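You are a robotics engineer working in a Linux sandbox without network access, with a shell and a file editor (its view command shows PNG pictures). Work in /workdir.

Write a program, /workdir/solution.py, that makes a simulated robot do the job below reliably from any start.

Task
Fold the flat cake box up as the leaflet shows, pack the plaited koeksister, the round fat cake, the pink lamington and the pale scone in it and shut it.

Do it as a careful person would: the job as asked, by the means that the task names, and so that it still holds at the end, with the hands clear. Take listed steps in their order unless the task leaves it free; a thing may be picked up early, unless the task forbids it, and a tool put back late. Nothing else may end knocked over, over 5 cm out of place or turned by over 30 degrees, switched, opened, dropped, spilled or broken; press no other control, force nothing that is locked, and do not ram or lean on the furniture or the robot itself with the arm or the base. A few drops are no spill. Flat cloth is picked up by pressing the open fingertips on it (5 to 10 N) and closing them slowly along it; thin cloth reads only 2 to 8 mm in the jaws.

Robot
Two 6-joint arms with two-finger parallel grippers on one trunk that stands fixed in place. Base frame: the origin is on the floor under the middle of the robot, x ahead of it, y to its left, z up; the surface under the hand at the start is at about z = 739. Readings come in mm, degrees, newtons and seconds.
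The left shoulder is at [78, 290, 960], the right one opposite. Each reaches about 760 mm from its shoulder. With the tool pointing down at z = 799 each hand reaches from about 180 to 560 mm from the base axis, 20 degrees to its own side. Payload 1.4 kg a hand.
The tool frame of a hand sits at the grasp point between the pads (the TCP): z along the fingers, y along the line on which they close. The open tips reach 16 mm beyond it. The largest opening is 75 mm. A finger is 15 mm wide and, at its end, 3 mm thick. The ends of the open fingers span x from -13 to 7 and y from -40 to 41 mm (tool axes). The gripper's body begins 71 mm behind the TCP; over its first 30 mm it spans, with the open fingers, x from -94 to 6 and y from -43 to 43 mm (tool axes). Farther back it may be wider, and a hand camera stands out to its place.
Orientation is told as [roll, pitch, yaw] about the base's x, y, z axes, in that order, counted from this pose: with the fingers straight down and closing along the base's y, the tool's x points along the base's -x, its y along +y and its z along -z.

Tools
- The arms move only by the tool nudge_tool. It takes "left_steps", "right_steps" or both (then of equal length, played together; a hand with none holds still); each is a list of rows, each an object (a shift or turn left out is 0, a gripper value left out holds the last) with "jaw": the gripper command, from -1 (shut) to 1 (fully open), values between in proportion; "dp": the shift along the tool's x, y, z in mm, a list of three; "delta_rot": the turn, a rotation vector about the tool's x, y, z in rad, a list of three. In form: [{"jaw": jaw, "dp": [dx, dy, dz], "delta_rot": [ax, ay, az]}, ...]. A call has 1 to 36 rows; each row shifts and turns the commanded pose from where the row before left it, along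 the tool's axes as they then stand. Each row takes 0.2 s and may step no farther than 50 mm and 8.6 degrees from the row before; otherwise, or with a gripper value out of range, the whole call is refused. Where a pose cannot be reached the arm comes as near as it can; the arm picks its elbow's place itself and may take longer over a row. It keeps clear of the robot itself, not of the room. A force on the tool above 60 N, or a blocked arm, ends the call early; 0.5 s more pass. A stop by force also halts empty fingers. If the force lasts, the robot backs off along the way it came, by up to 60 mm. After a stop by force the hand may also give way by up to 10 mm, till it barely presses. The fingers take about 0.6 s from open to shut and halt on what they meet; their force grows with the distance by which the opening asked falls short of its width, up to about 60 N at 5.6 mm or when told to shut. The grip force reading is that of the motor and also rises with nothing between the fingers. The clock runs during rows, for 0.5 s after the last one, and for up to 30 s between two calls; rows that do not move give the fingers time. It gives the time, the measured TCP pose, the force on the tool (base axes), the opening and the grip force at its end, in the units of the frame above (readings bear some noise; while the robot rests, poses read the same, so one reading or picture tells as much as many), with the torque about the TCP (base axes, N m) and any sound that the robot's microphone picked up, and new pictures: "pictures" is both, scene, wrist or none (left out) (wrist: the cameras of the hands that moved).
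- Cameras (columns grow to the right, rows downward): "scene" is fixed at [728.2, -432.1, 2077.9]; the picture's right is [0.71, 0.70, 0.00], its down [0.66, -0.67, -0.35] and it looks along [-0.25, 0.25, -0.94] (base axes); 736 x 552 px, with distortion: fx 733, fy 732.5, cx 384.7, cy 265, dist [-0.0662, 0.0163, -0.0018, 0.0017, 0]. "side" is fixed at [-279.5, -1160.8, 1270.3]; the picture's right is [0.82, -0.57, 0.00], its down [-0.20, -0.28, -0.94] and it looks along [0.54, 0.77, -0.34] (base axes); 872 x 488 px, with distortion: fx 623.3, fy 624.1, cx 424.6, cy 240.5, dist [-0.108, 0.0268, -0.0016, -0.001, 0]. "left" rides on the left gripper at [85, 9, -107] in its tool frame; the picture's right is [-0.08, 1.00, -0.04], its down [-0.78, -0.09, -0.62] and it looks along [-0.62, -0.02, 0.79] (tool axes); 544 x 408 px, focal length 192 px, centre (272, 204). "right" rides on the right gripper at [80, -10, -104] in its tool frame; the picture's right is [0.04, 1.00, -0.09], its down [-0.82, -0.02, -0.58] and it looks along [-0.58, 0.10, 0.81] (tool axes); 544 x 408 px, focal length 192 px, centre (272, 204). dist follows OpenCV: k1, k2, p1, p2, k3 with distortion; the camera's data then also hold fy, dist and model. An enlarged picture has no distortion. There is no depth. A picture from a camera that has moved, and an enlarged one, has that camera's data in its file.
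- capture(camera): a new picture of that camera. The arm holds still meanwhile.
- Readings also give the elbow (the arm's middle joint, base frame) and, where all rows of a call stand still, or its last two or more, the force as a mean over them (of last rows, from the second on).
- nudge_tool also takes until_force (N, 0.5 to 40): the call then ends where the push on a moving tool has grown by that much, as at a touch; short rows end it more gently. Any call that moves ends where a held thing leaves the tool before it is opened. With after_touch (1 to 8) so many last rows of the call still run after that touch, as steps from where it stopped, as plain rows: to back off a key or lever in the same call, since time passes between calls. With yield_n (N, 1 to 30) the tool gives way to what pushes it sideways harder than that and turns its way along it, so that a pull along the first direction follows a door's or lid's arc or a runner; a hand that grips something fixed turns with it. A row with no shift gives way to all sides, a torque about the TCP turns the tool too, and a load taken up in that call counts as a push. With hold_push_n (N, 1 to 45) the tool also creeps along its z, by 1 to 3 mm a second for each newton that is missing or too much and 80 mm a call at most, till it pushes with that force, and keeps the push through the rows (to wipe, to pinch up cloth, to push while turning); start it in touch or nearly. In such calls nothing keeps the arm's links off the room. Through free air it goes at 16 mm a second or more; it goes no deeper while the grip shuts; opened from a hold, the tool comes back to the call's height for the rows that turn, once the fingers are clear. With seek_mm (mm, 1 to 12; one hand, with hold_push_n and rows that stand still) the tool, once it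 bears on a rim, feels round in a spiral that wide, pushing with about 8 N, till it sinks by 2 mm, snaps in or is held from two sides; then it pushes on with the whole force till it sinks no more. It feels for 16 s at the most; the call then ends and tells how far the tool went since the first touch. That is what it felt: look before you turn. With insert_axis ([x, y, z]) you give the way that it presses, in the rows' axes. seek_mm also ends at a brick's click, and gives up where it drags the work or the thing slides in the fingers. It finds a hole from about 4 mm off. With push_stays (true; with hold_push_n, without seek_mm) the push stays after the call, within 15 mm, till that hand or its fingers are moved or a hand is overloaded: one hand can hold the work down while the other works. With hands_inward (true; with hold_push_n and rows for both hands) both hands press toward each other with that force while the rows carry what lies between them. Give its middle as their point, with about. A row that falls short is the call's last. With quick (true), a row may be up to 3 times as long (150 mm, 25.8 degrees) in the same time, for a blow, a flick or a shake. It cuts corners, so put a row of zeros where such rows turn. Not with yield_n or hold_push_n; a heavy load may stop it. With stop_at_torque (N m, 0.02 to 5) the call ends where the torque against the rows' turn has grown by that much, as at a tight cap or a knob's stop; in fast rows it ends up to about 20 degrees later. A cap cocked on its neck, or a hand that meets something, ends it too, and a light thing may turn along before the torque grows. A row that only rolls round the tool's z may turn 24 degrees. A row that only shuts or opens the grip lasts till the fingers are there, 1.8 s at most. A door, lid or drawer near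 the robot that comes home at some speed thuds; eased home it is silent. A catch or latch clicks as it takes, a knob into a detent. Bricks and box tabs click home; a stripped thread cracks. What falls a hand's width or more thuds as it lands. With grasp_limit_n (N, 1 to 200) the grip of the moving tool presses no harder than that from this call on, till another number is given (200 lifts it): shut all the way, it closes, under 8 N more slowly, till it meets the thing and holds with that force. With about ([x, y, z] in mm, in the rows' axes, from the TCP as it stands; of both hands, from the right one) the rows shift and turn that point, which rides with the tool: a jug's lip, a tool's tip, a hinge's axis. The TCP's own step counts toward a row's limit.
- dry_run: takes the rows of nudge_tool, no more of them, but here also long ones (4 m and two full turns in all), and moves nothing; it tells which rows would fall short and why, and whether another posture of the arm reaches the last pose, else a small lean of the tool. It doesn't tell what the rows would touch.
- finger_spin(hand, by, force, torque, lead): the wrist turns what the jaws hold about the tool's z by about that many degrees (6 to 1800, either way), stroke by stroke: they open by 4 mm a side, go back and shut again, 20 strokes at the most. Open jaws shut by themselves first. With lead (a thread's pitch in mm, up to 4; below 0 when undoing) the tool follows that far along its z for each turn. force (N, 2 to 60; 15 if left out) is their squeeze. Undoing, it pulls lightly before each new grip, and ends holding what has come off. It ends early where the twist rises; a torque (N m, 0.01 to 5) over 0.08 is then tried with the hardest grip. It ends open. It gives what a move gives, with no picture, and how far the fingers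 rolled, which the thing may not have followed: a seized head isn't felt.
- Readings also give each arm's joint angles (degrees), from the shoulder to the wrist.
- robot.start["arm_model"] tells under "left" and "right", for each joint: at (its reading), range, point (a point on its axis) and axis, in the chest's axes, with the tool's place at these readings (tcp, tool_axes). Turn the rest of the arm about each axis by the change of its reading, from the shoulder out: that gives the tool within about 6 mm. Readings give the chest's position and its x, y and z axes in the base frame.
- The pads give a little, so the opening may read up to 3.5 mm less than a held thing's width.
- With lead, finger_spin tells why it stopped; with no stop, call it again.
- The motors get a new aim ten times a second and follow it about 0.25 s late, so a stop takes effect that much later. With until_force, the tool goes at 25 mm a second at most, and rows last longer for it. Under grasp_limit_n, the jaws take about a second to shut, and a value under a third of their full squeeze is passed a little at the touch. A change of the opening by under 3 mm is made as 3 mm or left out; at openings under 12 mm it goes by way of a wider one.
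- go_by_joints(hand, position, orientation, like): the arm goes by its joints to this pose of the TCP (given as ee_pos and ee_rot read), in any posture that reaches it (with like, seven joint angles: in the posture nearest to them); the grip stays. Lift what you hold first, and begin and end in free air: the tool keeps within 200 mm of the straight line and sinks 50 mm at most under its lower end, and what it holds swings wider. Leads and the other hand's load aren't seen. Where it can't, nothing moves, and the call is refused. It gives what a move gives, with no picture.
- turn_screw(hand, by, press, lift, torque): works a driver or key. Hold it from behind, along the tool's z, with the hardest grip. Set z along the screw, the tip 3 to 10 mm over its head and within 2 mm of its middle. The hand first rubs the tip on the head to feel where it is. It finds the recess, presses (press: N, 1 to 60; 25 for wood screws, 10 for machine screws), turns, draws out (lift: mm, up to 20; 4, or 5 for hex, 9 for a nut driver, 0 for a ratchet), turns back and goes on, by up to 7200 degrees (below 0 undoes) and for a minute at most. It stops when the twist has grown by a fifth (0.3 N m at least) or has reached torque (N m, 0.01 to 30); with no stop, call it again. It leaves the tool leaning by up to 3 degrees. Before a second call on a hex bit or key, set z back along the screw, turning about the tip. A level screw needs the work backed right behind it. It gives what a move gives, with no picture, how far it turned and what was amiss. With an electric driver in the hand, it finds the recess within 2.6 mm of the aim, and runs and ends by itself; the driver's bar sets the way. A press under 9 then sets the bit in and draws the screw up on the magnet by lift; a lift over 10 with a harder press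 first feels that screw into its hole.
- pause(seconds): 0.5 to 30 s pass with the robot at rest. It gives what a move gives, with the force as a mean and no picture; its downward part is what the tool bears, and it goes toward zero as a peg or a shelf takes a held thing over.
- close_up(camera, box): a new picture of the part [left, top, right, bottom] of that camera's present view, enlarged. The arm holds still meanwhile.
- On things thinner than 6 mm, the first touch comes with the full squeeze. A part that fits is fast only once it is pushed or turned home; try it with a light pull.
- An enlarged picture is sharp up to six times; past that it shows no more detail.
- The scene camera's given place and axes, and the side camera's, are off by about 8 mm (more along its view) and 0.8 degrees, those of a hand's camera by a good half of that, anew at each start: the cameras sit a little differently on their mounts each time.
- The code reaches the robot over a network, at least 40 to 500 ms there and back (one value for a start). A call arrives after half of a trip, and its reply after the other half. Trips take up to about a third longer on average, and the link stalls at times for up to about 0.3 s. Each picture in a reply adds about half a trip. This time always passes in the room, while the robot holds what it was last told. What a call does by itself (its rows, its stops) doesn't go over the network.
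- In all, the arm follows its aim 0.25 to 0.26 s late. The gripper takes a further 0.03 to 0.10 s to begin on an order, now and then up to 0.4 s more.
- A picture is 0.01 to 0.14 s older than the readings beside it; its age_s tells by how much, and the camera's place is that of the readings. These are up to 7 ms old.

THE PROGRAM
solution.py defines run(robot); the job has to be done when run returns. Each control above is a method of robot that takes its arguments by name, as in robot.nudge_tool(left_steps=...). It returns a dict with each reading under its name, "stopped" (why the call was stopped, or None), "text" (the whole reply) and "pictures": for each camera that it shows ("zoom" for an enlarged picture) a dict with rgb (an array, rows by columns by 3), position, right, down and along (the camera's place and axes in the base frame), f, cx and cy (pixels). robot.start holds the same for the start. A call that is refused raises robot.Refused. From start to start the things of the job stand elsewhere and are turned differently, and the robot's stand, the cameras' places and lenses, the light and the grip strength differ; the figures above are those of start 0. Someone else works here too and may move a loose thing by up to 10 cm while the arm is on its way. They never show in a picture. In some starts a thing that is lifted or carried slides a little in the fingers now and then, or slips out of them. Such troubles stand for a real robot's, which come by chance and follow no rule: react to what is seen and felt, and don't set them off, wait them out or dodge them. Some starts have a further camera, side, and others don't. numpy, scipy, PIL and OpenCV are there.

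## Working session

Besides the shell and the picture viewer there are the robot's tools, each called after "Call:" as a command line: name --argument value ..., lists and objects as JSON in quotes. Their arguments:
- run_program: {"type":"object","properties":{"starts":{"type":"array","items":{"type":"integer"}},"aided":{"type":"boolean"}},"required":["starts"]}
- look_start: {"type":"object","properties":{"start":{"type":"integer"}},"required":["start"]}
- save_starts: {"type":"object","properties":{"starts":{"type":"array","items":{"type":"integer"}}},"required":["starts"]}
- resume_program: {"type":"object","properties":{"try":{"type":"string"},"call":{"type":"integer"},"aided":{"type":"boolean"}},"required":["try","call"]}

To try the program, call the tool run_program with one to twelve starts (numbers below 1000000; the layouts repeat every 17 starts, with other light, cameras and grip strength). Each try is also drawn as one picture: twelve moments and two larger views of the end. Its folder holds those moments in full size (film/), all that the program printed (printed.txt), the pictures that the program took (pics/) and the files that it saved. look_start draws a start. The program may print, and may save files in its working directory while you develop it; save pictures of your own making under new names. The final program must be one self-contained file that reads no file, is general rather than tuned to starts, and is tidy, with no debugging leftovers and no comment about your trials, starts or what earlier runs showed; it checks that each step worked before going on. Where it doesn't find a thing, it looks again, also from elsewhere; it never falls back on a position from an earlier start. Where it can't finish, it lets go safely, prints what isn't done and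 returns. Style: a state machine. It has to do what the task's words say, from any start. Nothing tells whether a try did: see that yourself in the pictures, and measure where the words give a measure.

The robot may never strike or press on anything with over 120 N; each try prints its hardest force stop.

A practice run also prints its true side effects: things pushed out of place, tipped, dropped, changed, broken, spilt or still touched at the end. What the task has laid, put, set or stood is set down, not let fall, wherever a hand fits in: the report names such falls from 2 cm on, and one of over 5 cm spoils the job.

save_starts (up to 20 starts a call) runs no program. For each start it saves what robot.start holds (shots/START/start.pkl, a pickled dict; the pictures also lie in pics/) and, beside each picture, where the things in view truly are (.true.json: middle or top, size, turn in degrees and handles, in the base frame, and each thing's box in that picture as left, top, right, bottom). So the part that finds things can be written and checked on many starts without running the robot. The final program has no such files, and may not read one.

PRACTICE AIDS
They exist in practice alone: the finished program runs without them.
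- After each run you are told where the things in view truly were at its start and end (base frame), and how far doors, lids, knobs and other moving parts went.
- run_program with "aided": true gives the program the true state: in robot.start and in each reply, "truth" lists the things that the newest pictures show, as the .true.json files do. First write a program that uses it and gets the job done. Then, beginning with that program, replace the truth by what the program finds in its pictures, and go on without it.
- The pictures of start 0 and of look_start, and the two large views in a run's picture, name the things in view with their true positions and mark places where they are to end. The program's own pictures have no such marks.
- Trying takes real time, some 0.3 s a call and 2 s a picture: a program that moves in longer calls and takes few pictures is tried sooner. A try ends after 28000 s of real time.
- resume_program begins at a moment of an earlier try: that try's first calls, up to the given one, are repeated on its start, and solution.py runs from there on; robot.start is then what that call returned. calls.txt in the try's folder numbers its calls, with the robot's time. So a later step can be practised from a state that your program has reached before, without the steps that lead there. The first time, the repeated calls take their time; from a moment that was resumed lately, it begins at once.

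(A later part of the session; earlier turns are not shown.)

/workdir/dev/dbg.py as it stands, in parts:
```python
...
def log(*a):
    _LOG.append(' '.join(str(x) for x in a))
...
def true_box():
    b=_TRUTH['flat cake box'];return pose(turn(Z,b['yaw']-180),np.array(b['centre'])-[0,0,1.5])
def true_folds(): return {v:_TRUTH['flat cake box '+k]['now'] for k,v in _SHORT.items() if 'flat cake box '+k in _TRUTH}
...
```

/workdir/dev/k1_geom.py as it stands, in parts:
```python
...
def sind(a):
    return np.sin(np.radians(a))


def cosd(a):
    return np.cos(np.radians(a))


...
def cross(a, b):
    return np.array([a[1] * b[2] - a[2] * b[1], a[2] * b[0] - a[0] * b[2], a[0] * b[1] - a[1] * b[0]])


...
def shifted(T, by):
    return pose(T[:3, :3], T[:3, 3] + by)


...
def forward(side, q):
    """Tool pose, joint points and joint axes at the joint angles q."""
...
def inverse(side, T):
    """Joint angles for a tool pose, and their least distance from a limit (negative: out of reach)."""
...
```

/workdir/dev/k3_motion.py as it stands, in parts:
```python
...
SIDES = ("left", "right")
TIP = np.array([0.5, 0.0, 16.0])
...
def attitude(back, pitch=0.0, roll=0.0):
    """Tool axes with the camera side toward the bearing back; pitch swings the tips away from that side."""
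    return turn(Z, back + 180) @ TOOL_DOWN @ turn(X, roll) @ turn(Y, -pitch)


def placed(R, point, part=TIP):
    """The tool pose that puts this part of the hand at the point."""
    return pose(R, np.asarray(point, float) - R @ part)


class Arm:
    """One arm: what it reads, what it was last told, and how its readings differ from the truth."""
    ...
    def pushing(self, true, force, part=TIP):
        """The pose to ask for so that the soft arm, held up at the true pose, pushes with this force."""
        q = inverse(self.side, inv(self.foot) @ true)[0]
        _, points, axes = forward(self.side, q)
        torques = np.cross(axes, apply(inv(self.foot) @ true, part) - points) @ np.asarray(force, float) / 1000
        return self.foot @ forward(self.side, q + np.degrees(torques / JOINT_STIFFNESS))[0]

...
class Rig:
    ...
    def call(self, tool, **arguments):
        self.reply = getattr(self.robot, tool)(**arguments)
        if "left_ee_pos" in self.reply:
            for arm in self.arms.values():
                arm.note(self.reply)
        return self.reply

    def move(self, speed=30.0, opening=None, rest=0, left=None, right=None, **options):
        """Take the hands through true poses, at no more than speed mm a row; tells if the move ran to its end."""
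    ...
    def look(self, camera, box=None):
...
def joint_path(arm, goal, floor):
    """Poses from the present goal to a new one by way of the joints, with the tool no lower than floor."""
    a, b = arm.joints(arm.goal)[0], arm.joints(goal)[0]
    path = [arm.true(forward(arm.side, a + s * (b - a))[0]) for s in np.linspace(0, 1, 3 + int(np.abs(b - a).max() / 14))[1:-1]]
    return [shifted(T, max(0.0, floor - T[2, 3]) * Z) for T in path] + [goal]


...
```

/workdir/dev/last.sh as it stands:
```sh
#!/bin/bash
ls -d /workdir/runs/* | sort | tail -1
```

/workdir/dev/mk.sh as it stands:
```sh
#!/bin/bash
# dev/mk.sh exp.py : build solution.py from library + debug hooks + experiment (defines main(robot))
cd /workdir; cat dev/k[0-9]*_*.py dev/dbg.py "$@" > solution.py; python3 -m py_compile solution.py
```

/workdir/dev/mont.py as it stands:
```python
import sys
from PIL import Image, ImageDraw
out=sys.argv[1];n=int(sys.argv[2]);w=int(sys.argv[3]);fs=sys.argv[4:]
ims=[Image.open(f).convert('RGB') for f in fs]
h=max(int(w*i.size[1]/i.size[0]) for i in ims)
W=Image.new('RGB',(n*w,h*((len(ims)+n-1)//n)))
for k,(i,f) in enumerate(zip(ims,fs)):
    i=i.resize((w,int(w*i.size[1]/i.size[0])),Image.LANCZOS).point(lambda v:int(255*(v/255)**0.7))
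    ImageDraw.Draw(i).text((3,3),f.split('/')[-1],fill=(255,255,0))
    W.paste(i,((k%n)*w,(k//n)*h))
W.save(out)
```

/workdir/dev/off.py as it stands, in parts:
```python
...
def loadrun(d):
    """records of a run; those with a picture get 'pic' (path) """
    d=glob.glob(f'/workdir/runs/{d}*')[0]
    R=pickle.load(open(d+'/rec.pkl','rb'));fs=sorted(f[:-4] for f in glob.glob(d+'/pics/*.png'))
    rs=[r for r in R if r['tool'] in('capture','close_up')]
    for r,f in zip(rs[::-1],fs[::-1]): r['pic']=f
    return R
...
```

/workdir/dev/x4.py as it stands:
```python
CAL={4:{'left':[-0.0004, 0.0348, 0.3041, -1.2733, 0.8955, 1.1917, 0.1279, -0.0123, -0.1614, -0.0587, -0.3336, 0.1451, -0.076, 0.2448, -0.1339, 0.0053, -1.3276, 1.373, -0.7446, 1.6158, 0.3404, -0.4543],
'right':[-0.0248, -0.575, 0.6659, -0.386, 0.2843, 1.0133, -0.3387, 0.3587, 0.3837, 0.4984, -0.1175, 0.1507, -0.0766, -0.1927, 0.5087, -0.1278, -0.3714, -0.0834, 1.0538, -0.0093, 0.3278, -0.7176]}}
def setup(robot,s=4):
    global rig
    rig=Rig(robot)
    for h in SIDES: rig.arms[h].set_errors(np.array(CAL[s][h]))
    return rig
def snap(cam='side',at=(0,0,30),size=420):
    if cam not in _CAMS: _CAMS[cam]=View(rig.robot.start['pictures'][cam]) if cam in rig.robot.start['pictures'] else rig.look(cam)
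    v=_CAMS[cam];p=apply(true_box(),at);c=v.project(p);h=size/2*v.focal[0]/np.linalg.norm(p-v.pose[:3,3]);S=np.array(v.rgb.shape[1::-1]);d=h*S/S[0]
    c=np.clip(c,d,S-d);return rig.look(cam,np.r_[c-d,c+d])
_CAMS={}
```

```bash
cd /workdir; d=$(dev/last.sh); sed -n '/=====/,$p' $d/log.txt; cat > dev/t.py <<'E'
exec(open('dev/off.py').read())
R=loadrun('009')
for h in SIDES:
    qc=np.array([inverse(h,r['cmd'][h])[0] for r in R[2:73]]);qm=np.array([inverse(h,r['read'][h])[0] for r in R[1:72]])
    dq=np.diff(qc,axis=0);e=(qc-qm)[1:];pe=(qc[1:]-qm[:-1])
    for j in range(6):
        o=[]
        for lo,hi in ((-99,-3),(-3,-1),(-1,-.4),(.4,1),(1,3),(3,99)):
            m=(pe[:,j]>lo)&(pe[:,j]<hi);o.append('%5.2f±%.2f'%(e[m,j].mean(),e[m,j].std()) if m.any() else ' '*10)
        print(h,j,*o)
E
python3 dev/t.py
```

```text
=====
#73 t108 l[56.3 55.3 7. ] F[-2 0 1] w0 |box 428,-132,735 y1
#74 t110 l[54.9 56.8 3.1] F[0 1 11] w0 |box 428,-132,735 y1
roll 8
(array([ 40.5,  23.8, 137.8,  13.7,   5.2, -44. ]), np.float64(36.56911410798432)) 55.210026025976845 48.42053197716437
#75 t113 r[-145.9 -41.1 18.6] F[3 2 -2] w0 |box 428,-132,735 y1
#76 t115 r[-143.8 -39.3 0.3] F[-1 0 1] w0 |box 428,-132,735 y1
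#77 t118 r[-126.6 -31.5 4.4] F[1 2 -2] w0 |box 429,-133,735 y2
#79 t119 r[-126.3 -31.1 5. ] F[0 1 -2] w0 |box 429,-133,735 y2
#80 t121 r[-127. -31.5 8.2] F[0 0 -2] w0 |box 429,-133,735 y2
#81 t122 r[-125.9 -31.9 13.3] F[-4 -1 0] w0 |box 429,-133,735 y2
#82 t124 r[-126.2 -32.1 20.4] F[0 0 -1] w0 |box 429,-133,735 y2
#83 t125 r[-123.8 -35.1 28.4] F[0 1 -1] w0 |box 429,-133,735 y2
#84 t127 r[-119. -36.3 36.5] F[0 0 -1] w0 |box 429,-133,735 y2
#86 t129 r[-145.9 -38. 45.3] F[1 1 -1] w0 |box 429,-133,735 y2
roll 20
(array([ 47.1,  22.2, 145.6,   1.1,  15.6, -38.7]), np.float64(28.805271232752403)) 33.1665884195843 70.17444773108033
#87 t131 r[-146.6 -37. 21. ] F[2 0 1] w0 |box 429,-133,735 y2
#88 t132 r[-145.3 -36.5 0.3] F[-1 0 3] w0 |box 429,-133,735 y2
#89 t135 r[-129.3 -32.8 5.5] F[0 1 -1] w0 |box 429,-133,735 y2
#91 t136 r[-128.9 -32. 5.3] F[-1 0 -1] w0 |box 429,-133,735 y2
#92 t138 r[-128.9 -32.7 9.1] F[-1 0 -1] w0 |box 429,-133,735 y2
#93 t139 r[-129.1 -32.2 13.2] F[1 0 1] w0 |box 429,-133,735 y2
#94 t141 r[-127.2 -34.4 22. ] F[0 0 -1] w0 |box 429,-133,735 y2
#95 t142 r[-125. -35.2 29. ] F[-1 0 -2] w0 |box 429,-133,735 y2
#96 t144 r[-121.1 -36.6 37.1] F[0 1 -1] w0 |box 429,-133,735 y2
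#98 t146 r[-145.8 -36.5 45.4] F[1 1 -1] w0 |box 429,-133,735 y2
roll 32
(array([ 54.4,  24.7, 151.3, -11.3,  27.4, -33.7]), np.float64(23.162059704167746)) -2.8654164510371984 101.52119822880329
#99 t147 r[-145.9 -36.4 21.4] F[3 0 3] w0 |box 429,-133,735 y2
#100 t149 r[-145.6 -37.2 0.6] F[-1 0 1] w0 |box 429,-133,735 y2
#101 t152 r[-135.6 -34.4 4.7] F[-2 -1 1] w0 |box 430,-133,735 y2
#103 t153 r[-135.6 -34.4 4.7] F[-2 -1 0] w0 |box 430,-133,735 y2
#104 t154 r[-133.3 -32.4 8. ] F[-2 0 -1] w0 |box 430,-133,735 y2
#105 t156 r[-133.5 -33. 12.6] F[-1 1 -1] w0 |box 430,-133,735 y2
#106 t157 r[-131.4 -33.9 20.9] F[0 0 -2] w0 |box 430,-133,735 y2
#107 t159 r[-129.6 -35.3 28.5] F[0 0 -2] w0 |box 430,-133,735 y2
#108 t161 r[-124.8 -37.4 36.8] F[0 1 -2] w0 |box 430,-133,735 y2
#110 t163 r[-147.1 -36. 44.6] F[1 0 -1] w0 |box 430,-133,735 y2
#111 t174 |box 430,-133,735 y2
left 0 -0.19±0.08 -0.20±0.12 -0.18±0.05  0.11±0.09  0.05±0.09  0.13±0.03
left 1 -0.22±0.09 -0.38±0.14 -0.33±0.09  0.34±0.13  0.34±0.14  0.33±0.11
left 2 -0.42±0.22 -0.43±0.15 -0.23±0.17  0.08±0.22  0.08±0.18  0.15±0.22
left 3 -0.19±0.27 -0.25±0.26 -0.08±0.23  0.14±0.12  0.27±0.09  0.43±0.23
left 4 -0.37±0.20 -0.29±0.12 -0.19±0.23  0.06±0.13  0.05±0.14  0.19±0.16
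left 5 -0.23±0.04 -0.24±0.12 -0.15±0.10  0.08±0.08  0.15±0.16  0.12±0.12
right 0 -0.20±0.11 -0.23±0.06 -0.21±0.07  0.17±0.08  0.16±0.07  0.24±0.05
right 1 -0.54±0.18 -0.65±0.16 -0.47±0.12  0.14±0.14  0.35±0.15  0.22±0.18
right 2 -0.08±0.30  0.15±0.11  0.18±0.20  0.45±0.29  0.50±0.36  0.43±0.32
right 3 -0.42±0.26 -0.37±0.32 -0.33±0.14 -0.01±0.12 -0.07±0.27  0.08±0.22
right 4 -0.31±0.13 -0.39±0.14 -0.27±0.08  0.12±0.05  0.27±0.09  0.29±0.11
right 5 -0.32±0.11 -0.33±0.14 -0.26±0.16  0.02±0.16  0.24±0.10  0.18±0.16
```

```bash
cd /workdir
cat > dev/e5.py <<'E'
def main(robot):
    setup(robot);B=true_box();rng=np.random.default_rng(0)
    def P(p,back,pitch=0,roll=0,part=TIP): return B@placed(attitude(back,pitch,roll),p,part)
    L,R=rig.left,rig.right
    H=P([55,55,3],100,35)
    rig.move(45,0,right=joint_path(R,P([-100,-100,80],240),830))
    rig.move(45,0,left=joint_path(L,shifted(H,30*Z),790))
    rig.move(10,rest=3,left=[H,L.pushing(H,[0,0,-14])])
    for roll in (8,20,30,0):
        log('roll',roll)
        def Q(x,z): return P([-x,-40,z],260,0,roll)
        rig.move(30,right=joint_path(R,Q(146,20),770))
        rig.move(10,rest=2,right=[Q(143,0),Q(143,-4)])
        for x in (138,134,130): rig.move(3,rest=2,right=Q(x,-4))
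        rig.look('right',[215,150,305,218])
        for z in (-2,0,2,4,6,9,12,16): rig.move(2,rest=1,right=Q(130,z))
        rig.look('right',[215,150,305,218])
        up=true_folds()['near side']>5
        if up:
            for a in (25,35,45,60): rig.move(3,rest=1,right=Q(86.5+46*cosd(a),46*sind(a)))
        rig.move(10,rest=2,right=[Q(146,45)])
        if up: break
    if up:
      rig.call('pause',seconds=10)
      roll=8
      for x,z in ((110,30),(100,35),(90,35),(75,35),(60,32),(50,20),(50,8)):
        rig.move(20,right=Q(148,10))
        rig.move(8,rest=3,right=[Q(135,6),Q(120,20)]+[Q(90,35)]*(x<90)+[Q(60,32)]*(x<60)+[Q(x,z)])
        rig.move(15,rest=1,right=[Q(max(x,70),38),Q(120,30),Q(148,10)])
      rig.call('pause',seconds=20)
    snap()
E
dev/mk.sh dev/x4.py dev/e5.py
```

```text
(no output)
```

Call:
run_program --starts '[4]' --aided true

```text
start 4: the program ran to its end; ended at 99 s after 68 calls; force stops 0; side effects: cake box is still touched; picture: runs/010_start4/film.png
truly, at the start (base frame, mm): flat cake box middle [428.0, -132.0, 735.0], turned -179.0 degrees; plaited koeksister middle [394.0, 350.0, 748.0], turned -134.0 degrees; flat cake box inside top [428.0, -134.0, 737.0], turned -179.0 degrees; round fat cake middle [446.0, 316.0, 752.0], turned 173.0 degrees; pink lamington middle [529.0, 281.0, 751.0], turned 37.0 degrees; pale scone middle [607.0, 281.0, 752.0], turned 91.0 degrees; flat cake box right front ear middle [314.0, -28.0, 735.0], turned to -0.0 degrees (shut 90.0, open 0.0); flat cake box right side middle [316.0, -135.0, 735.0], turned to 0.0 degrees (shut 90.0, open 0.0); flat cake box front wall middle [425.0, -25.0, 735.0], turned to -0.0 degrees (shut 90.0, open 0.0); flat cake box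 wall top middle [425.0, 4.0, 735.0], turned to -0.0 degrees (shut 90.0, open 0.0); flat cake box inner wall middle [424.0, 32.0, 735.0], turned to -0.0 degrees (shut 90.0, open 0.0); flat cake box right back ear middle [319.0, -242.0, 735.0], turned to 0.0 degrees (shut 90.0, open 0.0); flat cake box back wall middle [431.0, -239.0, 735.0], turned to -0.0 degrees (shut 90.0, open 0.0); flat cake box left front ear middle [537.0, -22.0, 735.0], turned to -0.0 degrees (shut 90.0, open 0.0); flat cake box left side middle [540.0, -129.0, 735.0], turned to 0.0 degrees (shut 90.0, open 0.0); enamel cake tray middle [509.0, 306.0, 740.0], turned -106.0 degrees
truly, at the end (base frame, mm): flat cake box middle [429.0, -134.0, 735.0], turned -178.0 degrees; plaited koeksister middle [394.0, 350.0, 748.0], turned -134.0 degrees; flat cake box inside top [429.0, -135.0, 737.0], turned -178.0 degrees; round fat cake middle [446.0, 316.0, 752.0], turned 173.0 degrees; pink lamington middle [529.0, 281.0, 751.0], turned 37.0 degrees; pale scone middle [607.0, 281.0, 752.0], turned 91.0 degrees; flat cake box front wall middle [426.0, -26.0, 735.0], turned to 0.0 degrees (shut 90.0, open 0.0); flat cake box left front ear middle [538.0, -23.0, 735.0], turned to 0.0 degrees (shut 90.0, open 0.0); flat cake box right side middle [317.0, -137.0, 736.0], turned to 1.4 degrees (shut 90.0, open 0.0); flat cake box wall top middle [425.0, 3.0, 735.0], turned to -0.0 degrees (shut 90.0, open 0.0); flat cake box left side middle [541.0, -130.0, 735.0], turned to 0.0 degrees (shut 90.0, open 0.0); flat cake box right back ear middle [321.0, -244.0, 736.0], turned to -0.0 degrees (shut 90.0, open 0.0); flat cake box inner wall middle [424.0, 31.0, 735.0], turned to -0.0 degrees (shut 90.0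, open 0.0); flat cake box right front ear middle [314.0, -30.0, 736.0], turned to -0.0 degrees (shut 90.0, open 0.0); flat cake box back wall middle [433.0, -241.0, 735.0], turned to -0.0 degrees (shut 90.0, open 0.0); flat cake box left back ear middle [545.0, -237.0, 735.0], turned to 0.0 degrees (shut 90.0, open 0.0)
truly, parts that move: flat cake box right front ear turns from 90 (shut) to 0 (open) degrees: -0 at the start, -0 to -0 on the way, -0 at the end; flat cake box right side turns from 90 (shut) to 0 (open) degrees: 0 at the start, 0 to 1.5 on the way, 1.4 at the end; flat cake box front wall turns from 90 (shut) to 0 (open) degrees: -0 at the start, -0 to -0 on the way, 0 at the end; flat cake box wall top turns from 90 (shut) to 0 (open) degrees: -0 at the start, -0 to -0 on the way, -0 at the end; flat cake box inner wall turns from 90 (shut) to 0 (open) degrees: -0 at the start, -0 to -0 on the way, -0 at the end; flat cake box right back ear turns from 90 (shut) to 0 (open) degrees: 0 at the start, 0 to 0 on the way, -0 at the end; flat cake box back wall turns from 90 (shut) to 0 (open) degrees: -0 at the start, -0 to -0 on the way, -0 at the end; flat cake box left front ear turns from 90 (shut) to 0 (open) degrees: -0 at the start, -0 to -0 on the way, 0 at the end
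```

```bash
cd /workdir; d=$(dev/last.sh); cat $d/log.txt; python3 dev/mont.py pics/m.png 3 500 $d/pics/*zoom.png
```

```text
#1 t4 r[-101.4 -100. 80.3] F[6 4 -1] w0 |box 428,-132,735 y1
#2 t7 l[53.4 60.5 32.6] F[-9 5 2] w0 |box 428,-132,735 y1
#3 t11 l[53.7 58.7 2.5] F[-4 4 14] w0 |box 428,-132,735 y1
roll 8
#4 t13 r[-144.6 -40.5 20.8] F[1 0 4] w0 |box 428,-132,735 y1
#5 t15 r[-142.8 -39.6 -0.3] F[-1 -1 5] w0 |box 428,-132,735 y1
#6 t16 r[-142.2 -40.6 -0.2] F[-3 0 4] w0 |box 428,-132,735 y1
#7 t18 r[-141.9 -40.7 -0.2] F[-4 0 5] w0 |box 428,-132,735 y1
#8 t19 r[-141.8 -40.5 -0.6] F[-5 2 6] w0 |box 428,-132,735 y1
#10 t21 r[-141.8 -40.6 -0.5] F[-4 1 5] w0 |box 428,-132,735 y1
#11 t22 r[-139. -41.3 0.3] F[-1 0 1] w0 |box 428,-132,735 y1
#12 t24 r[-138.9 -41.4 0.4] F[-2 0 0] w0 |box 428,-132,735 y1
#13 t25 r[-140. -38.6 0.4] F[0 1 -1] w0 |box 429,-133,735 y2
#14 t26 r[-140.4 -38.7 2.8] F[-1 1 -2] w0 |box 429,-133,735 y2 nS1
#15 t28 r[-135.7 -35.6 7.3] F[-1 0 -2] w0 |box 429,-133,735 y2 nS1
#16 t29 r[-135.3 -35.1 10.1] F[-1 1 -2] w0 |box 429,-133,735 y2 nS1
#17 t31 r[-135.3 -35.6 13.3] F[-1 0 -2] w0 |box 429,-133,735 y2 nS1
#19 t33 r[-147.5 -34.6 44.1] F[2 0 -2] w0 |box 429,-133,735 y2 nS1
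roll 20
#20 t34 r[-147.4 -35.7 21.5] F[4 3 -2] w0 |box 429,-133,735 y2 nS1
#21 t36 r[-145.1 -35.8 0.1] F[-3 0 7] w0 |box 429,-133,735 y2 nS1
#22 t38 r[-144.7 -36.1 0. ] F[-6 1 9] w0 |box 429,-133,735 y2 nS1
#23 t39 r[-144.2 -35.8 -0.2] F[-7 1 10] w0 |box 429,-133,735 y2 nS1
#24 t41 r[-144. -35.9 -0.2] F[-9 2 13] w0 |box 429,-133,735 y2 nS1
#26 t43 r[-144. -35.9 -0.1] F[-8 2 10] w0 |box 429,-133,735 y2 nS1
#27 t44 r[-144. -35.8 -0. ] F[-6 2 7] w0 |box 429,-133,735 y2 nS1
#28 t45 r[-144. -35.8 0.2] F[-6 4 3] w0 |box 429,-133,735 y2 nS1
#29 t47 r[-140.5 -37.7 0.9] F[-1 2 0] w0 |box 429,-133,735 y2 nS1
#30 t48 r[-140. -38.4 2. ] F[0 0 -2] w0 |box 429,-133,735 y2 nS1
#31 t49 r[-136.9 -36.4 5.5] F[0 1 -1] w0 |box 429,-133,735 y2 nS1
#32 t51 r[-135. -36. 10.] F[0 0 -1] w0 |box 429,-133,735 y2 nS1
#33 t52 r[-133.8 -36.1 13.6] F[0 1 -2] w0 |box 429,-133,735 y2 nS1
#35 t55 r[-146.8 -35.8 43.8] F[1 0 -1] w0 |box 429,-133,735 y2 nS1
roll 30
#36 t56 r[-147.3 -35.9 21. ] F[0 0 2] w0 |box 429,-133,735 y2 nS1
#37 t58 r[-145.8 -36.2 0.3] F[-4 1 9] w0 |box 429,-133,735 y2 nS1
#38 t60 r[-145.5 -36.4 0.2] F[-9 0 11] w0 |box 429,-133,735 y2 nS1
#39 t61 r[-145.1 -36.5 0.5] F[-10 1 12] w0 |box 429,-133,735 y2 nS1
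#40 t63 r[-144.7 -36.6 0.4] F[-14 3 17] w0 |box 429,-133,735 y2 nS1
#42 t64 r[-144.6 -36.8 0.5] F[-13 4 13] w0 |box 429,-133,735 y2 nS1
#43 t66 r[-144.7 -36.8 0.6] F[-12 5 12] w0 |box 429,-133,735 y2 nS1
#44 t67 r[-144.7 -36.8 0.7] F[-10 3 8] w0 |box 429,-133,735 y2 nS1
#45 t68 r[-144.8 -36.6 0.8] F[-9 3 4] w0 |box 429,-133,735 y2 nS1
#46 t70 r[-139.8 -40.5 1.6] F[-1 0 -1] w0 |box 429,-133,735 y2 nS1
#47 t71 r[-138.7 -39.2 4.6] F[-1 -1 -1] w0 |box 429,-133,735 y2 nS1
#48 t72 r[-134.7 -35.8 9.3] F[-1 0 -2] w0 |box 429,-133,735 y2 nS1
#49 t74 r[-134.6 -35.9 12.8] F[-1 0 -1] w0 |box 429,-133,735 y2 nS1
#51 t76 r[-146.8 -35.9 43.6] F[1 1 0] w0 |box 429,-133,735 y2 nS1
roll 0
#52 t78 r[-147.7 -36.3 21.8] F[-2 1 2] w0 |box 429,-133,735 y2 nS1
#53 t80 r[-144. -36.1 -0.9] F[-1 0 3] w0 |box 429,-133,735 y2 nS1
#54 t82 r[-143.7 -36.3 -0.9] F[-2 0 3] w0 |box 429,-133,735 y2 nS1
#55 t83 r[-143.6 -36.5 -0.7] F[-3 2 4] w0 |box 429,-133,735 y2 nS1
#56 t85 r[-143.4 -36.6 -0.7] F[-3 2 6] w0 |box 429,-133,735 y2 nS1
#58 t87 r[-143.4 -36.6 -0.6] F[-3 1 2] w0 |box 429,-133,735 y2 nS1
#59 t88 r[-139.8 -37.6 0.4] F[-3 0 0] w0 |box 429,-133,735 y2 nS1
#60 t89 r[-139.8 -37.6 0.6] F[-2 0 -1] w0 |box 429,-133,735 y2 nS1
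#61 t91 r[-139.5 -37.2 1.4] F[-1 0 -2] w0 |box 429,-133,735 y2 nS1
#62 t92 r[-139.8 -37. 3. ] F[-1 0 -2] w0 |box 429,-133,735 y2 nS2
#63 t93 r[-135.8 -34. 7.1] F[0 0 0] w0 |box 429,-134,735 y2 nS1
#64 t95 r[-134.8 -33.5 9.5] F[0 0 -2] w0 |box 429,-134,735 y2 nS1
#65 t96 r[-134.2 -33.5 13.2] F[-1 0 -2] w0 |box 429,-134,735 y2 nS1
#67 t99 r[-147.6 -33.6 43.9] F[2 0 -1] w0 |box 429,-134,735 y2 nS1
```

```bash
cd /workdir; cat > dev/t.py <<'E'
exec(open('dev/off.py').read())
import re
for h in SIDES:
  E=[];Tq=[]
  for n in('008','009','010'):
    R=loadrun(n)
    for r,nx in zip(R,R[1:]):
        if h+'_steps' not in r.get('rows',{}): continue
        q=inverse(h,r['read'][h])[0];T,P,A=forward(h,q);m=json.loads(re.search(h+r'_moment: (.*)',r['text']).group(1))
        E.append(np.radians(q-inverse(h,nx['cmd'][h])[0]));Tq.append(np.cross(A,T[:3,3]-P)@r['force'][h]/1000+A@m)
  E=np.array(E);Tq=np.array(Tq)
  for j in range(6):
    k=np.polyfit(E[:,j],Tq[:,j],1);print(h,j,k,(np.polyval(k,E[:,j])-Tq[:,j]).std().round(2),np.degrees(abs(E[:,j]).max()).round(1))
  if h=='right':
    for i in (-27,-26,-25,-24,-23,-22,-21,-20,-19,-18,-17): print(np.degrees(E[i]),Tq[i])
E
python3 dev/t.py
```

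```text
left 0 [23.53 -0.03] 0.35 0.4
left 1 [63.64 -0.02] 0.77 4.7
left 2 [96.04 -0.41] 1.13 2.1
left 3 [-21.76  -0.14] 0.77 2.1
left 4 [3.93 0.01] 0.14 1.5
left 5 [ 9.6  -0.01] 0.07 0.6
right 0 [59.58  0.07] 0.24 1.9
right 1 [32.48 -0.09] 0.58 2.1
right 2 [77.42  0.09] 1.02 1.1
right 3 [13.95 -0.09] 0.86 4.4
right 4 [12.93 -0.05] 0.16 1.1
right 5 [11.68 -0.01] 0.08 1.3
[ 0.08 -1.4  -0.09  1.72 -0.19  0.34] [ 0.65 -1.49  0.    0.27  0.28  0.  ]
[ 0.93 -1.56  0.1   2.58  0.01  1.04] [ 1.02 -1.42  1.12  0.8   0.26  0.15]
[ 1.53 -1.8   0.24  3.39 -0.    1.18] [ 1.46 -1.46  1.32  0.94  0.01  0.22]
[ 1.92 -2.05  0.3   4.37 -0.32  1.29] [ 2.33 -2.45  0.99  0.94 -0.14  0.26]
[ 1.84 -1.57  0.4   3.66 -0.4   1.22] [ 2.38 -1.61  1.14  0.93 -0.5   0.27]
[ 1.84 -1.02  0.41  3.12 -0.4   1.22] [ 2.53 -1.78  0.35  0.53 -0.62  0.26]
[ 1.67 -0.61  0.43  2.63 -0.68  1.24] [ 1.97 -0.88  0.96  0.74 -0.61  0.28]
[ 1.47 -0.23  0.37  2.31 -1.05  1.23] [ 1.67 -0.17  1.16  0.71 -0.72  0.3 ]
[ 0.03  0.33  0.17  1.52 -1.08  0.63] [ 0.2   0.33  0.4   0.21 -0.28  0.07]
[ 0.05  0.38  0.17  1.08 -1.1   0.54] [-0.23  0.68  0.95  0.45 -0.15  0.08]
[-0.03  0.19 -0.02  0.31 -1.04  0.29] [ 0.12  0.46  0.45  0.12 -0.39  0.15]
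```

View /workdir/pics/m.png

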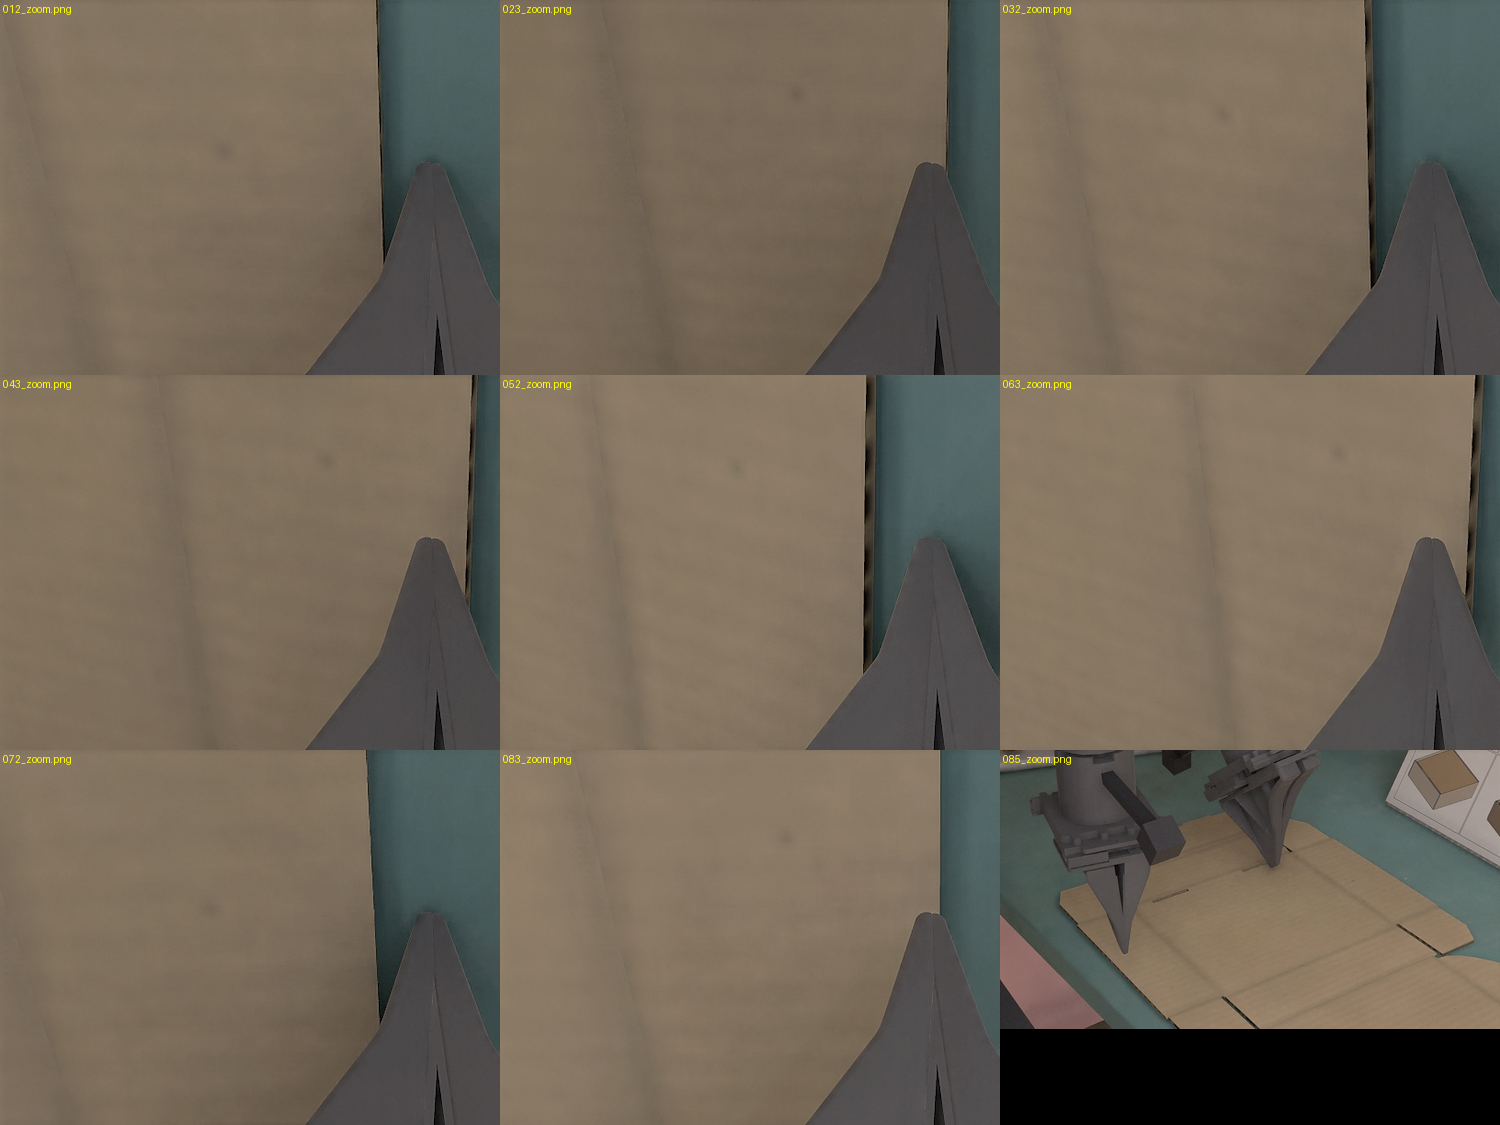

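```bash
cd /workdir && ls dev && wc -l dev/*.py && cat dev/k1_geom.py
```

```text
base.py
cal.pkl
dbg.py
e1.py
e2.py
e3.py
e4.py
e5.py
geo.py
k1_geom.py
k2_vision.py
k3_motion.py
last.sh
mk.sh
mont.py
off.py
rect.py
t.py
x4.py
   14 dev/base.py
   40 dev/dbg.py
   25 dev/e1.py
   24 dev/e2.py
   23 dev/e3.py
   29 dev/e4.py
   31 dev/e5.py
   12 dev/geo.py
  191 dev/k1_geom.py
  237 dev/k2_vision.py
  245 dev/k3_motion.py
   11 dev/mont.py
   25 dev/off.py
   21 dev/rect.py
   15 dev/t.py
   12 dev/x4.py
  955 total
import itertools

import cv2
import numpy as np
from scipy import ndimage
from scipy.optimize import least_squares
from scipy.spatial.distance import cdist
from scipy.spatial.transform import Rotation

# ---------------------------------------------------------------- geometry

X, Y, Z = np.eye(3)
TOOL_DOWN = np.diag([-1.0, 1.0, -1.0])


def unit(v):
    v = np.asarray(v, float)
    return v / (np.linalg.norm(v, axis=-1, keepdims=True) + 1e-12)


def sind(a):
    return np.sin(np.radians(a))


def cosd(a):
    return np.cos(np.radians(a))


def wrap(a):
    return (a + 180.0) % 360.0 - 180.0


def bearing(v):
    return np.degrees(np.arctan2(v[1], v[0]))


def heading(a):
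    return np.array([cosd(a), sind(a), 0.0])


def cross(a, b):
    return np.array([a[1] * b[2] - a[2] * b[1], a[2] * b[0] - a[0] * b[2], a[0] * b[1] - a[1] * b[0]])


def rotvec(v):
    return cv2.Rodrigues(np.asarray(v, float))[0]


def turn(axis, degrees):
    return rotvec(np.asarray(axis, float) * np.radians(degrees))


def log_rot(R):
    return Rotation.from_matrix(R).as_rotvec()


def pose(R=np.eye(3), p=(0, 0, 0)):
    T = np.eye(4)
    T[:3, :3], T[:3, 3] = R, p
    return T


def inv(T):
    return pose(T[:3, :3].T, -T[:3, :3].T @ T[:3, 3])


def apply(T, points):
    return np.asarray(points, float) @ T[:3, :3].T + T[:3, 3]


def about(point, axis, degrees):
    R = turn(axis, degrees)
    return pose(R, np.asarray(point, float) - R @ point)


def shifted(T, by):
    return pose(T[:3, :3], T[:3, 3] + by)


def small_pose(v):
    """Pose from a shift in mm and a rotation vector in degrees."""
    return pose(rotvec(np.radians(v[3:6])), v[:3])


def blend(A, B, s):
    R = A[:3, :3] @ rotvec(s * log_rot(A[:3, :3].T @ B[:3, :3]))
    return pose(R, (1 - s) * A[:3, 3] + s * B[:3, 3])


def gap(A, B):
    """Distance in mm and angle in degrees between two poses."""
    cosine = (np.trace(A[:3, :3].T @ B[:3, :3]) - 1) / 2
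    return np.linalg.norm(A[:3, 3] - B[:3, 3]), np.degrees(np.arccos(np.clip(cosine, -1, 1)))


# ---------------------------------------------------------------- arm kinematics

ARM_FOOT = {"left": np.array([60.0, 300.0, 960.0]), "right": np.array([60.0, -300.0, 960.0])}
SHOULDER_OUT, UPPER_ARM, FOREARM, FOREARM_RISE, WRIST, HAND, HAND_OFFSET = 20.0, 264.0, 245.0, 60.0, 74.0, 166.3, 44.0
JOINT_LOW = np.array([-145.0, -88.0, 20.0, -88.0, -88.0, -118.0])
JOINT_HIGH = np.array([145.0, 118.0, 175.0, 88.0, 88.0, 118.0])


def forward(side, q):
    """Tool pose, joint points and joint axes at the joint angles q."""
    out = heading(q[0])
    normal = cross(Z, out)

    def link(angle):
        return sind(angle) * out + cosd(angle) * Z

    shoulder = ARM_FOOT[side] + SHOULDER_OUT * out
    elbow = shoulder + UPPER_ARM * link(q[1])
    pitch = elbow + FOREARM * link(q[1] + q[2]) + FOREARM_RISE * link(q[1] + q[2] - 90)
    lean = q[1] + q[2] + q[3]
    wrist = pitch + WRIST * link(lean)
    swing = link(lean + 90)
    z = turn(swing, q[4]) @ link(lean)
    x = turn(z, q[5]) @ swing
    T = pose(np.array([x, cross(z, x), z]).T, wrist + HAND * z + HAND_OFFSET * x)
    return T, np.array([ARM_FOOT[side], shoulder, elbow, pitch, wrist, wrist]), np.array([Z, normal, normal, normal, swing, z])


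def inverse(side, T):
    """Joint angles for a tool pose, and their least distance from a limit (negative: out of reach)."""
    x, z = T[:3, 0], T[:3, 2]
    wrist = T[:3, 3] - HAND * z - HAND_OFFSET * x - ARM_FOOT[side]
    q0 = bearing(wrist)
    out = heading(q0)
    lean = np.degrees(np.arctan2(z @ out, z[2])) % 360
    along, swing = sind(lean) * out + cosd(lean) * Z, cosd(lean) * out - sind(lean) * Z
    q4 = np.degrees(np.arctan2(cross(along, z) @ swing, along @ z))
    q5 = np.degrees(np.arctan2(cross(swing, x) @ z, swing @ x))
    pitch = wrist - WRIST * along - SHOULDER_OUT * out
    span, fore = np.linalg.norm(pitch), np.hypot(FOREARM, FOREARM_RISE)
    bend = np.arccos(np.clip((span ** 2 - UPPER_ARM ** 2 - fore ** 2) / (2 * UPPER_ARM * fore), -1, 1))
    q1 = np.degrees(np.arctan2(pitch @ out, pitch[2]) - np.arctan2(fore * np.sin(bend), UPPER_ARM + fore * np.cos(bend)))
    q2 = np.degrees(bend + np.arctan2(FOREARM_RISE, FOREARM))
    q = np.array([q0, q1, q2, wrap(lean - q1 - q2), q4, q5])
    return q, min((q - JOINT_LOW).min(), (JOINT_HIGH - q).min()) - max(0.0, span - UPPER_ARM - fore)


def weight_torques(side, q):
    """Rough torque of the arm's own weight about each joint, in N m."""
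    _, points, axes = forward(side, q)
    middles = np.array([points[0], *((points[1:4] + points[2:5]) / 2), points[4], points[4] + 75 * axes[5]])
    weights = 9.81e-3 * np.array([0, 1.3, 0.85, 0.46, 0.35, 0.7])
    levers = np.cumsum((weights[:, None] * middles)[::-1], 0)[::-1] - np.cumsum(weights[::-1])[::-1, None] * points
    return levers[:, 0] * axes[:, 1] - levers[:, 1] * axes[:, 0]


def beads(a, b, radius, step):
    """A row of balls (x, y, z, radius) from a to b."""
    count = int(np.linalg.norm(np.subtract(b, a)) / step) + 2
    return np.c_[np.linspace(a, b, count), np.full(count, radius)]


def finger_balls():
    """One finger, its pad in the plane y = 0."""
    rows = []
    for z in (14.7, 12, 9, 5.5, 2, -2, -6, -11, -17, -24, -32, -41, -50, -60):
        radius = np.interp(-z, (-16, 8, 48, 70), (1.2, 3.2, 10, 10))
        heel = np.interp(-z, (-16, 28, 42), (-5, -55, -94))
        rows.append(beads((6 - radius, radius, z), (heel + radius, radius, z), radius, max(3.5, 1.5 * radius)))
    return np.concatenate(rows)


FINGER_BALLS = finger_balls()
PALM_BALLS = np.concatenate([beads((-84, y, -80), (-4, y, -80), 11, 16) for y in (-33, -11, 11, 33)]
                            + [beads((-44, 0, -110), (-44, 0, -175), 31, 20), beads((-84, 0, -92), (-84, 0, -105), 13, 20)])


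def hand_balls(opening, camera):
    finger = FINGER_BALLS + (0, opening / 2, 0, 0)
    eye = camera[:3, 3] - 12 * camera[:3, 2]
    return np.concatenate([finger, finger * (1, -1, 1, 1), PALM_BALLS, beads((-15, 0, -125), eye, 7, 12), [[*eye, 18]]])


def arm_balls(side, q, hand):
    """Balls that fill the whole arm at the joint angles q."""
    T, points, axes = forward(side, q)
    rise = FOREARM_RISE * (sind(q[1] + q[2] - 90) * heading(q[0]) + cosd(q[1] + q[2] - 90) * Z)
    return np.concatenate([np.c_[apply(T, hand[:, :3]), hand[:, 3]],
                           beads(points[4] - 55 * axes[4], points[4] - 72 * axes[4], 33, 30),
                           beads(points[3] - 8 * axes[3], points[3] + 8 * axes[3], 36, 30),
                           beads(points[2] + rise, points[3], 31, 25), beads(points[1], points[2], 42, 40)])


def ball_gap(a, b):
    return (cdist(a[:, :3], b[:, :3]) - a[:, 3:] - b[:, 3]).min()
```

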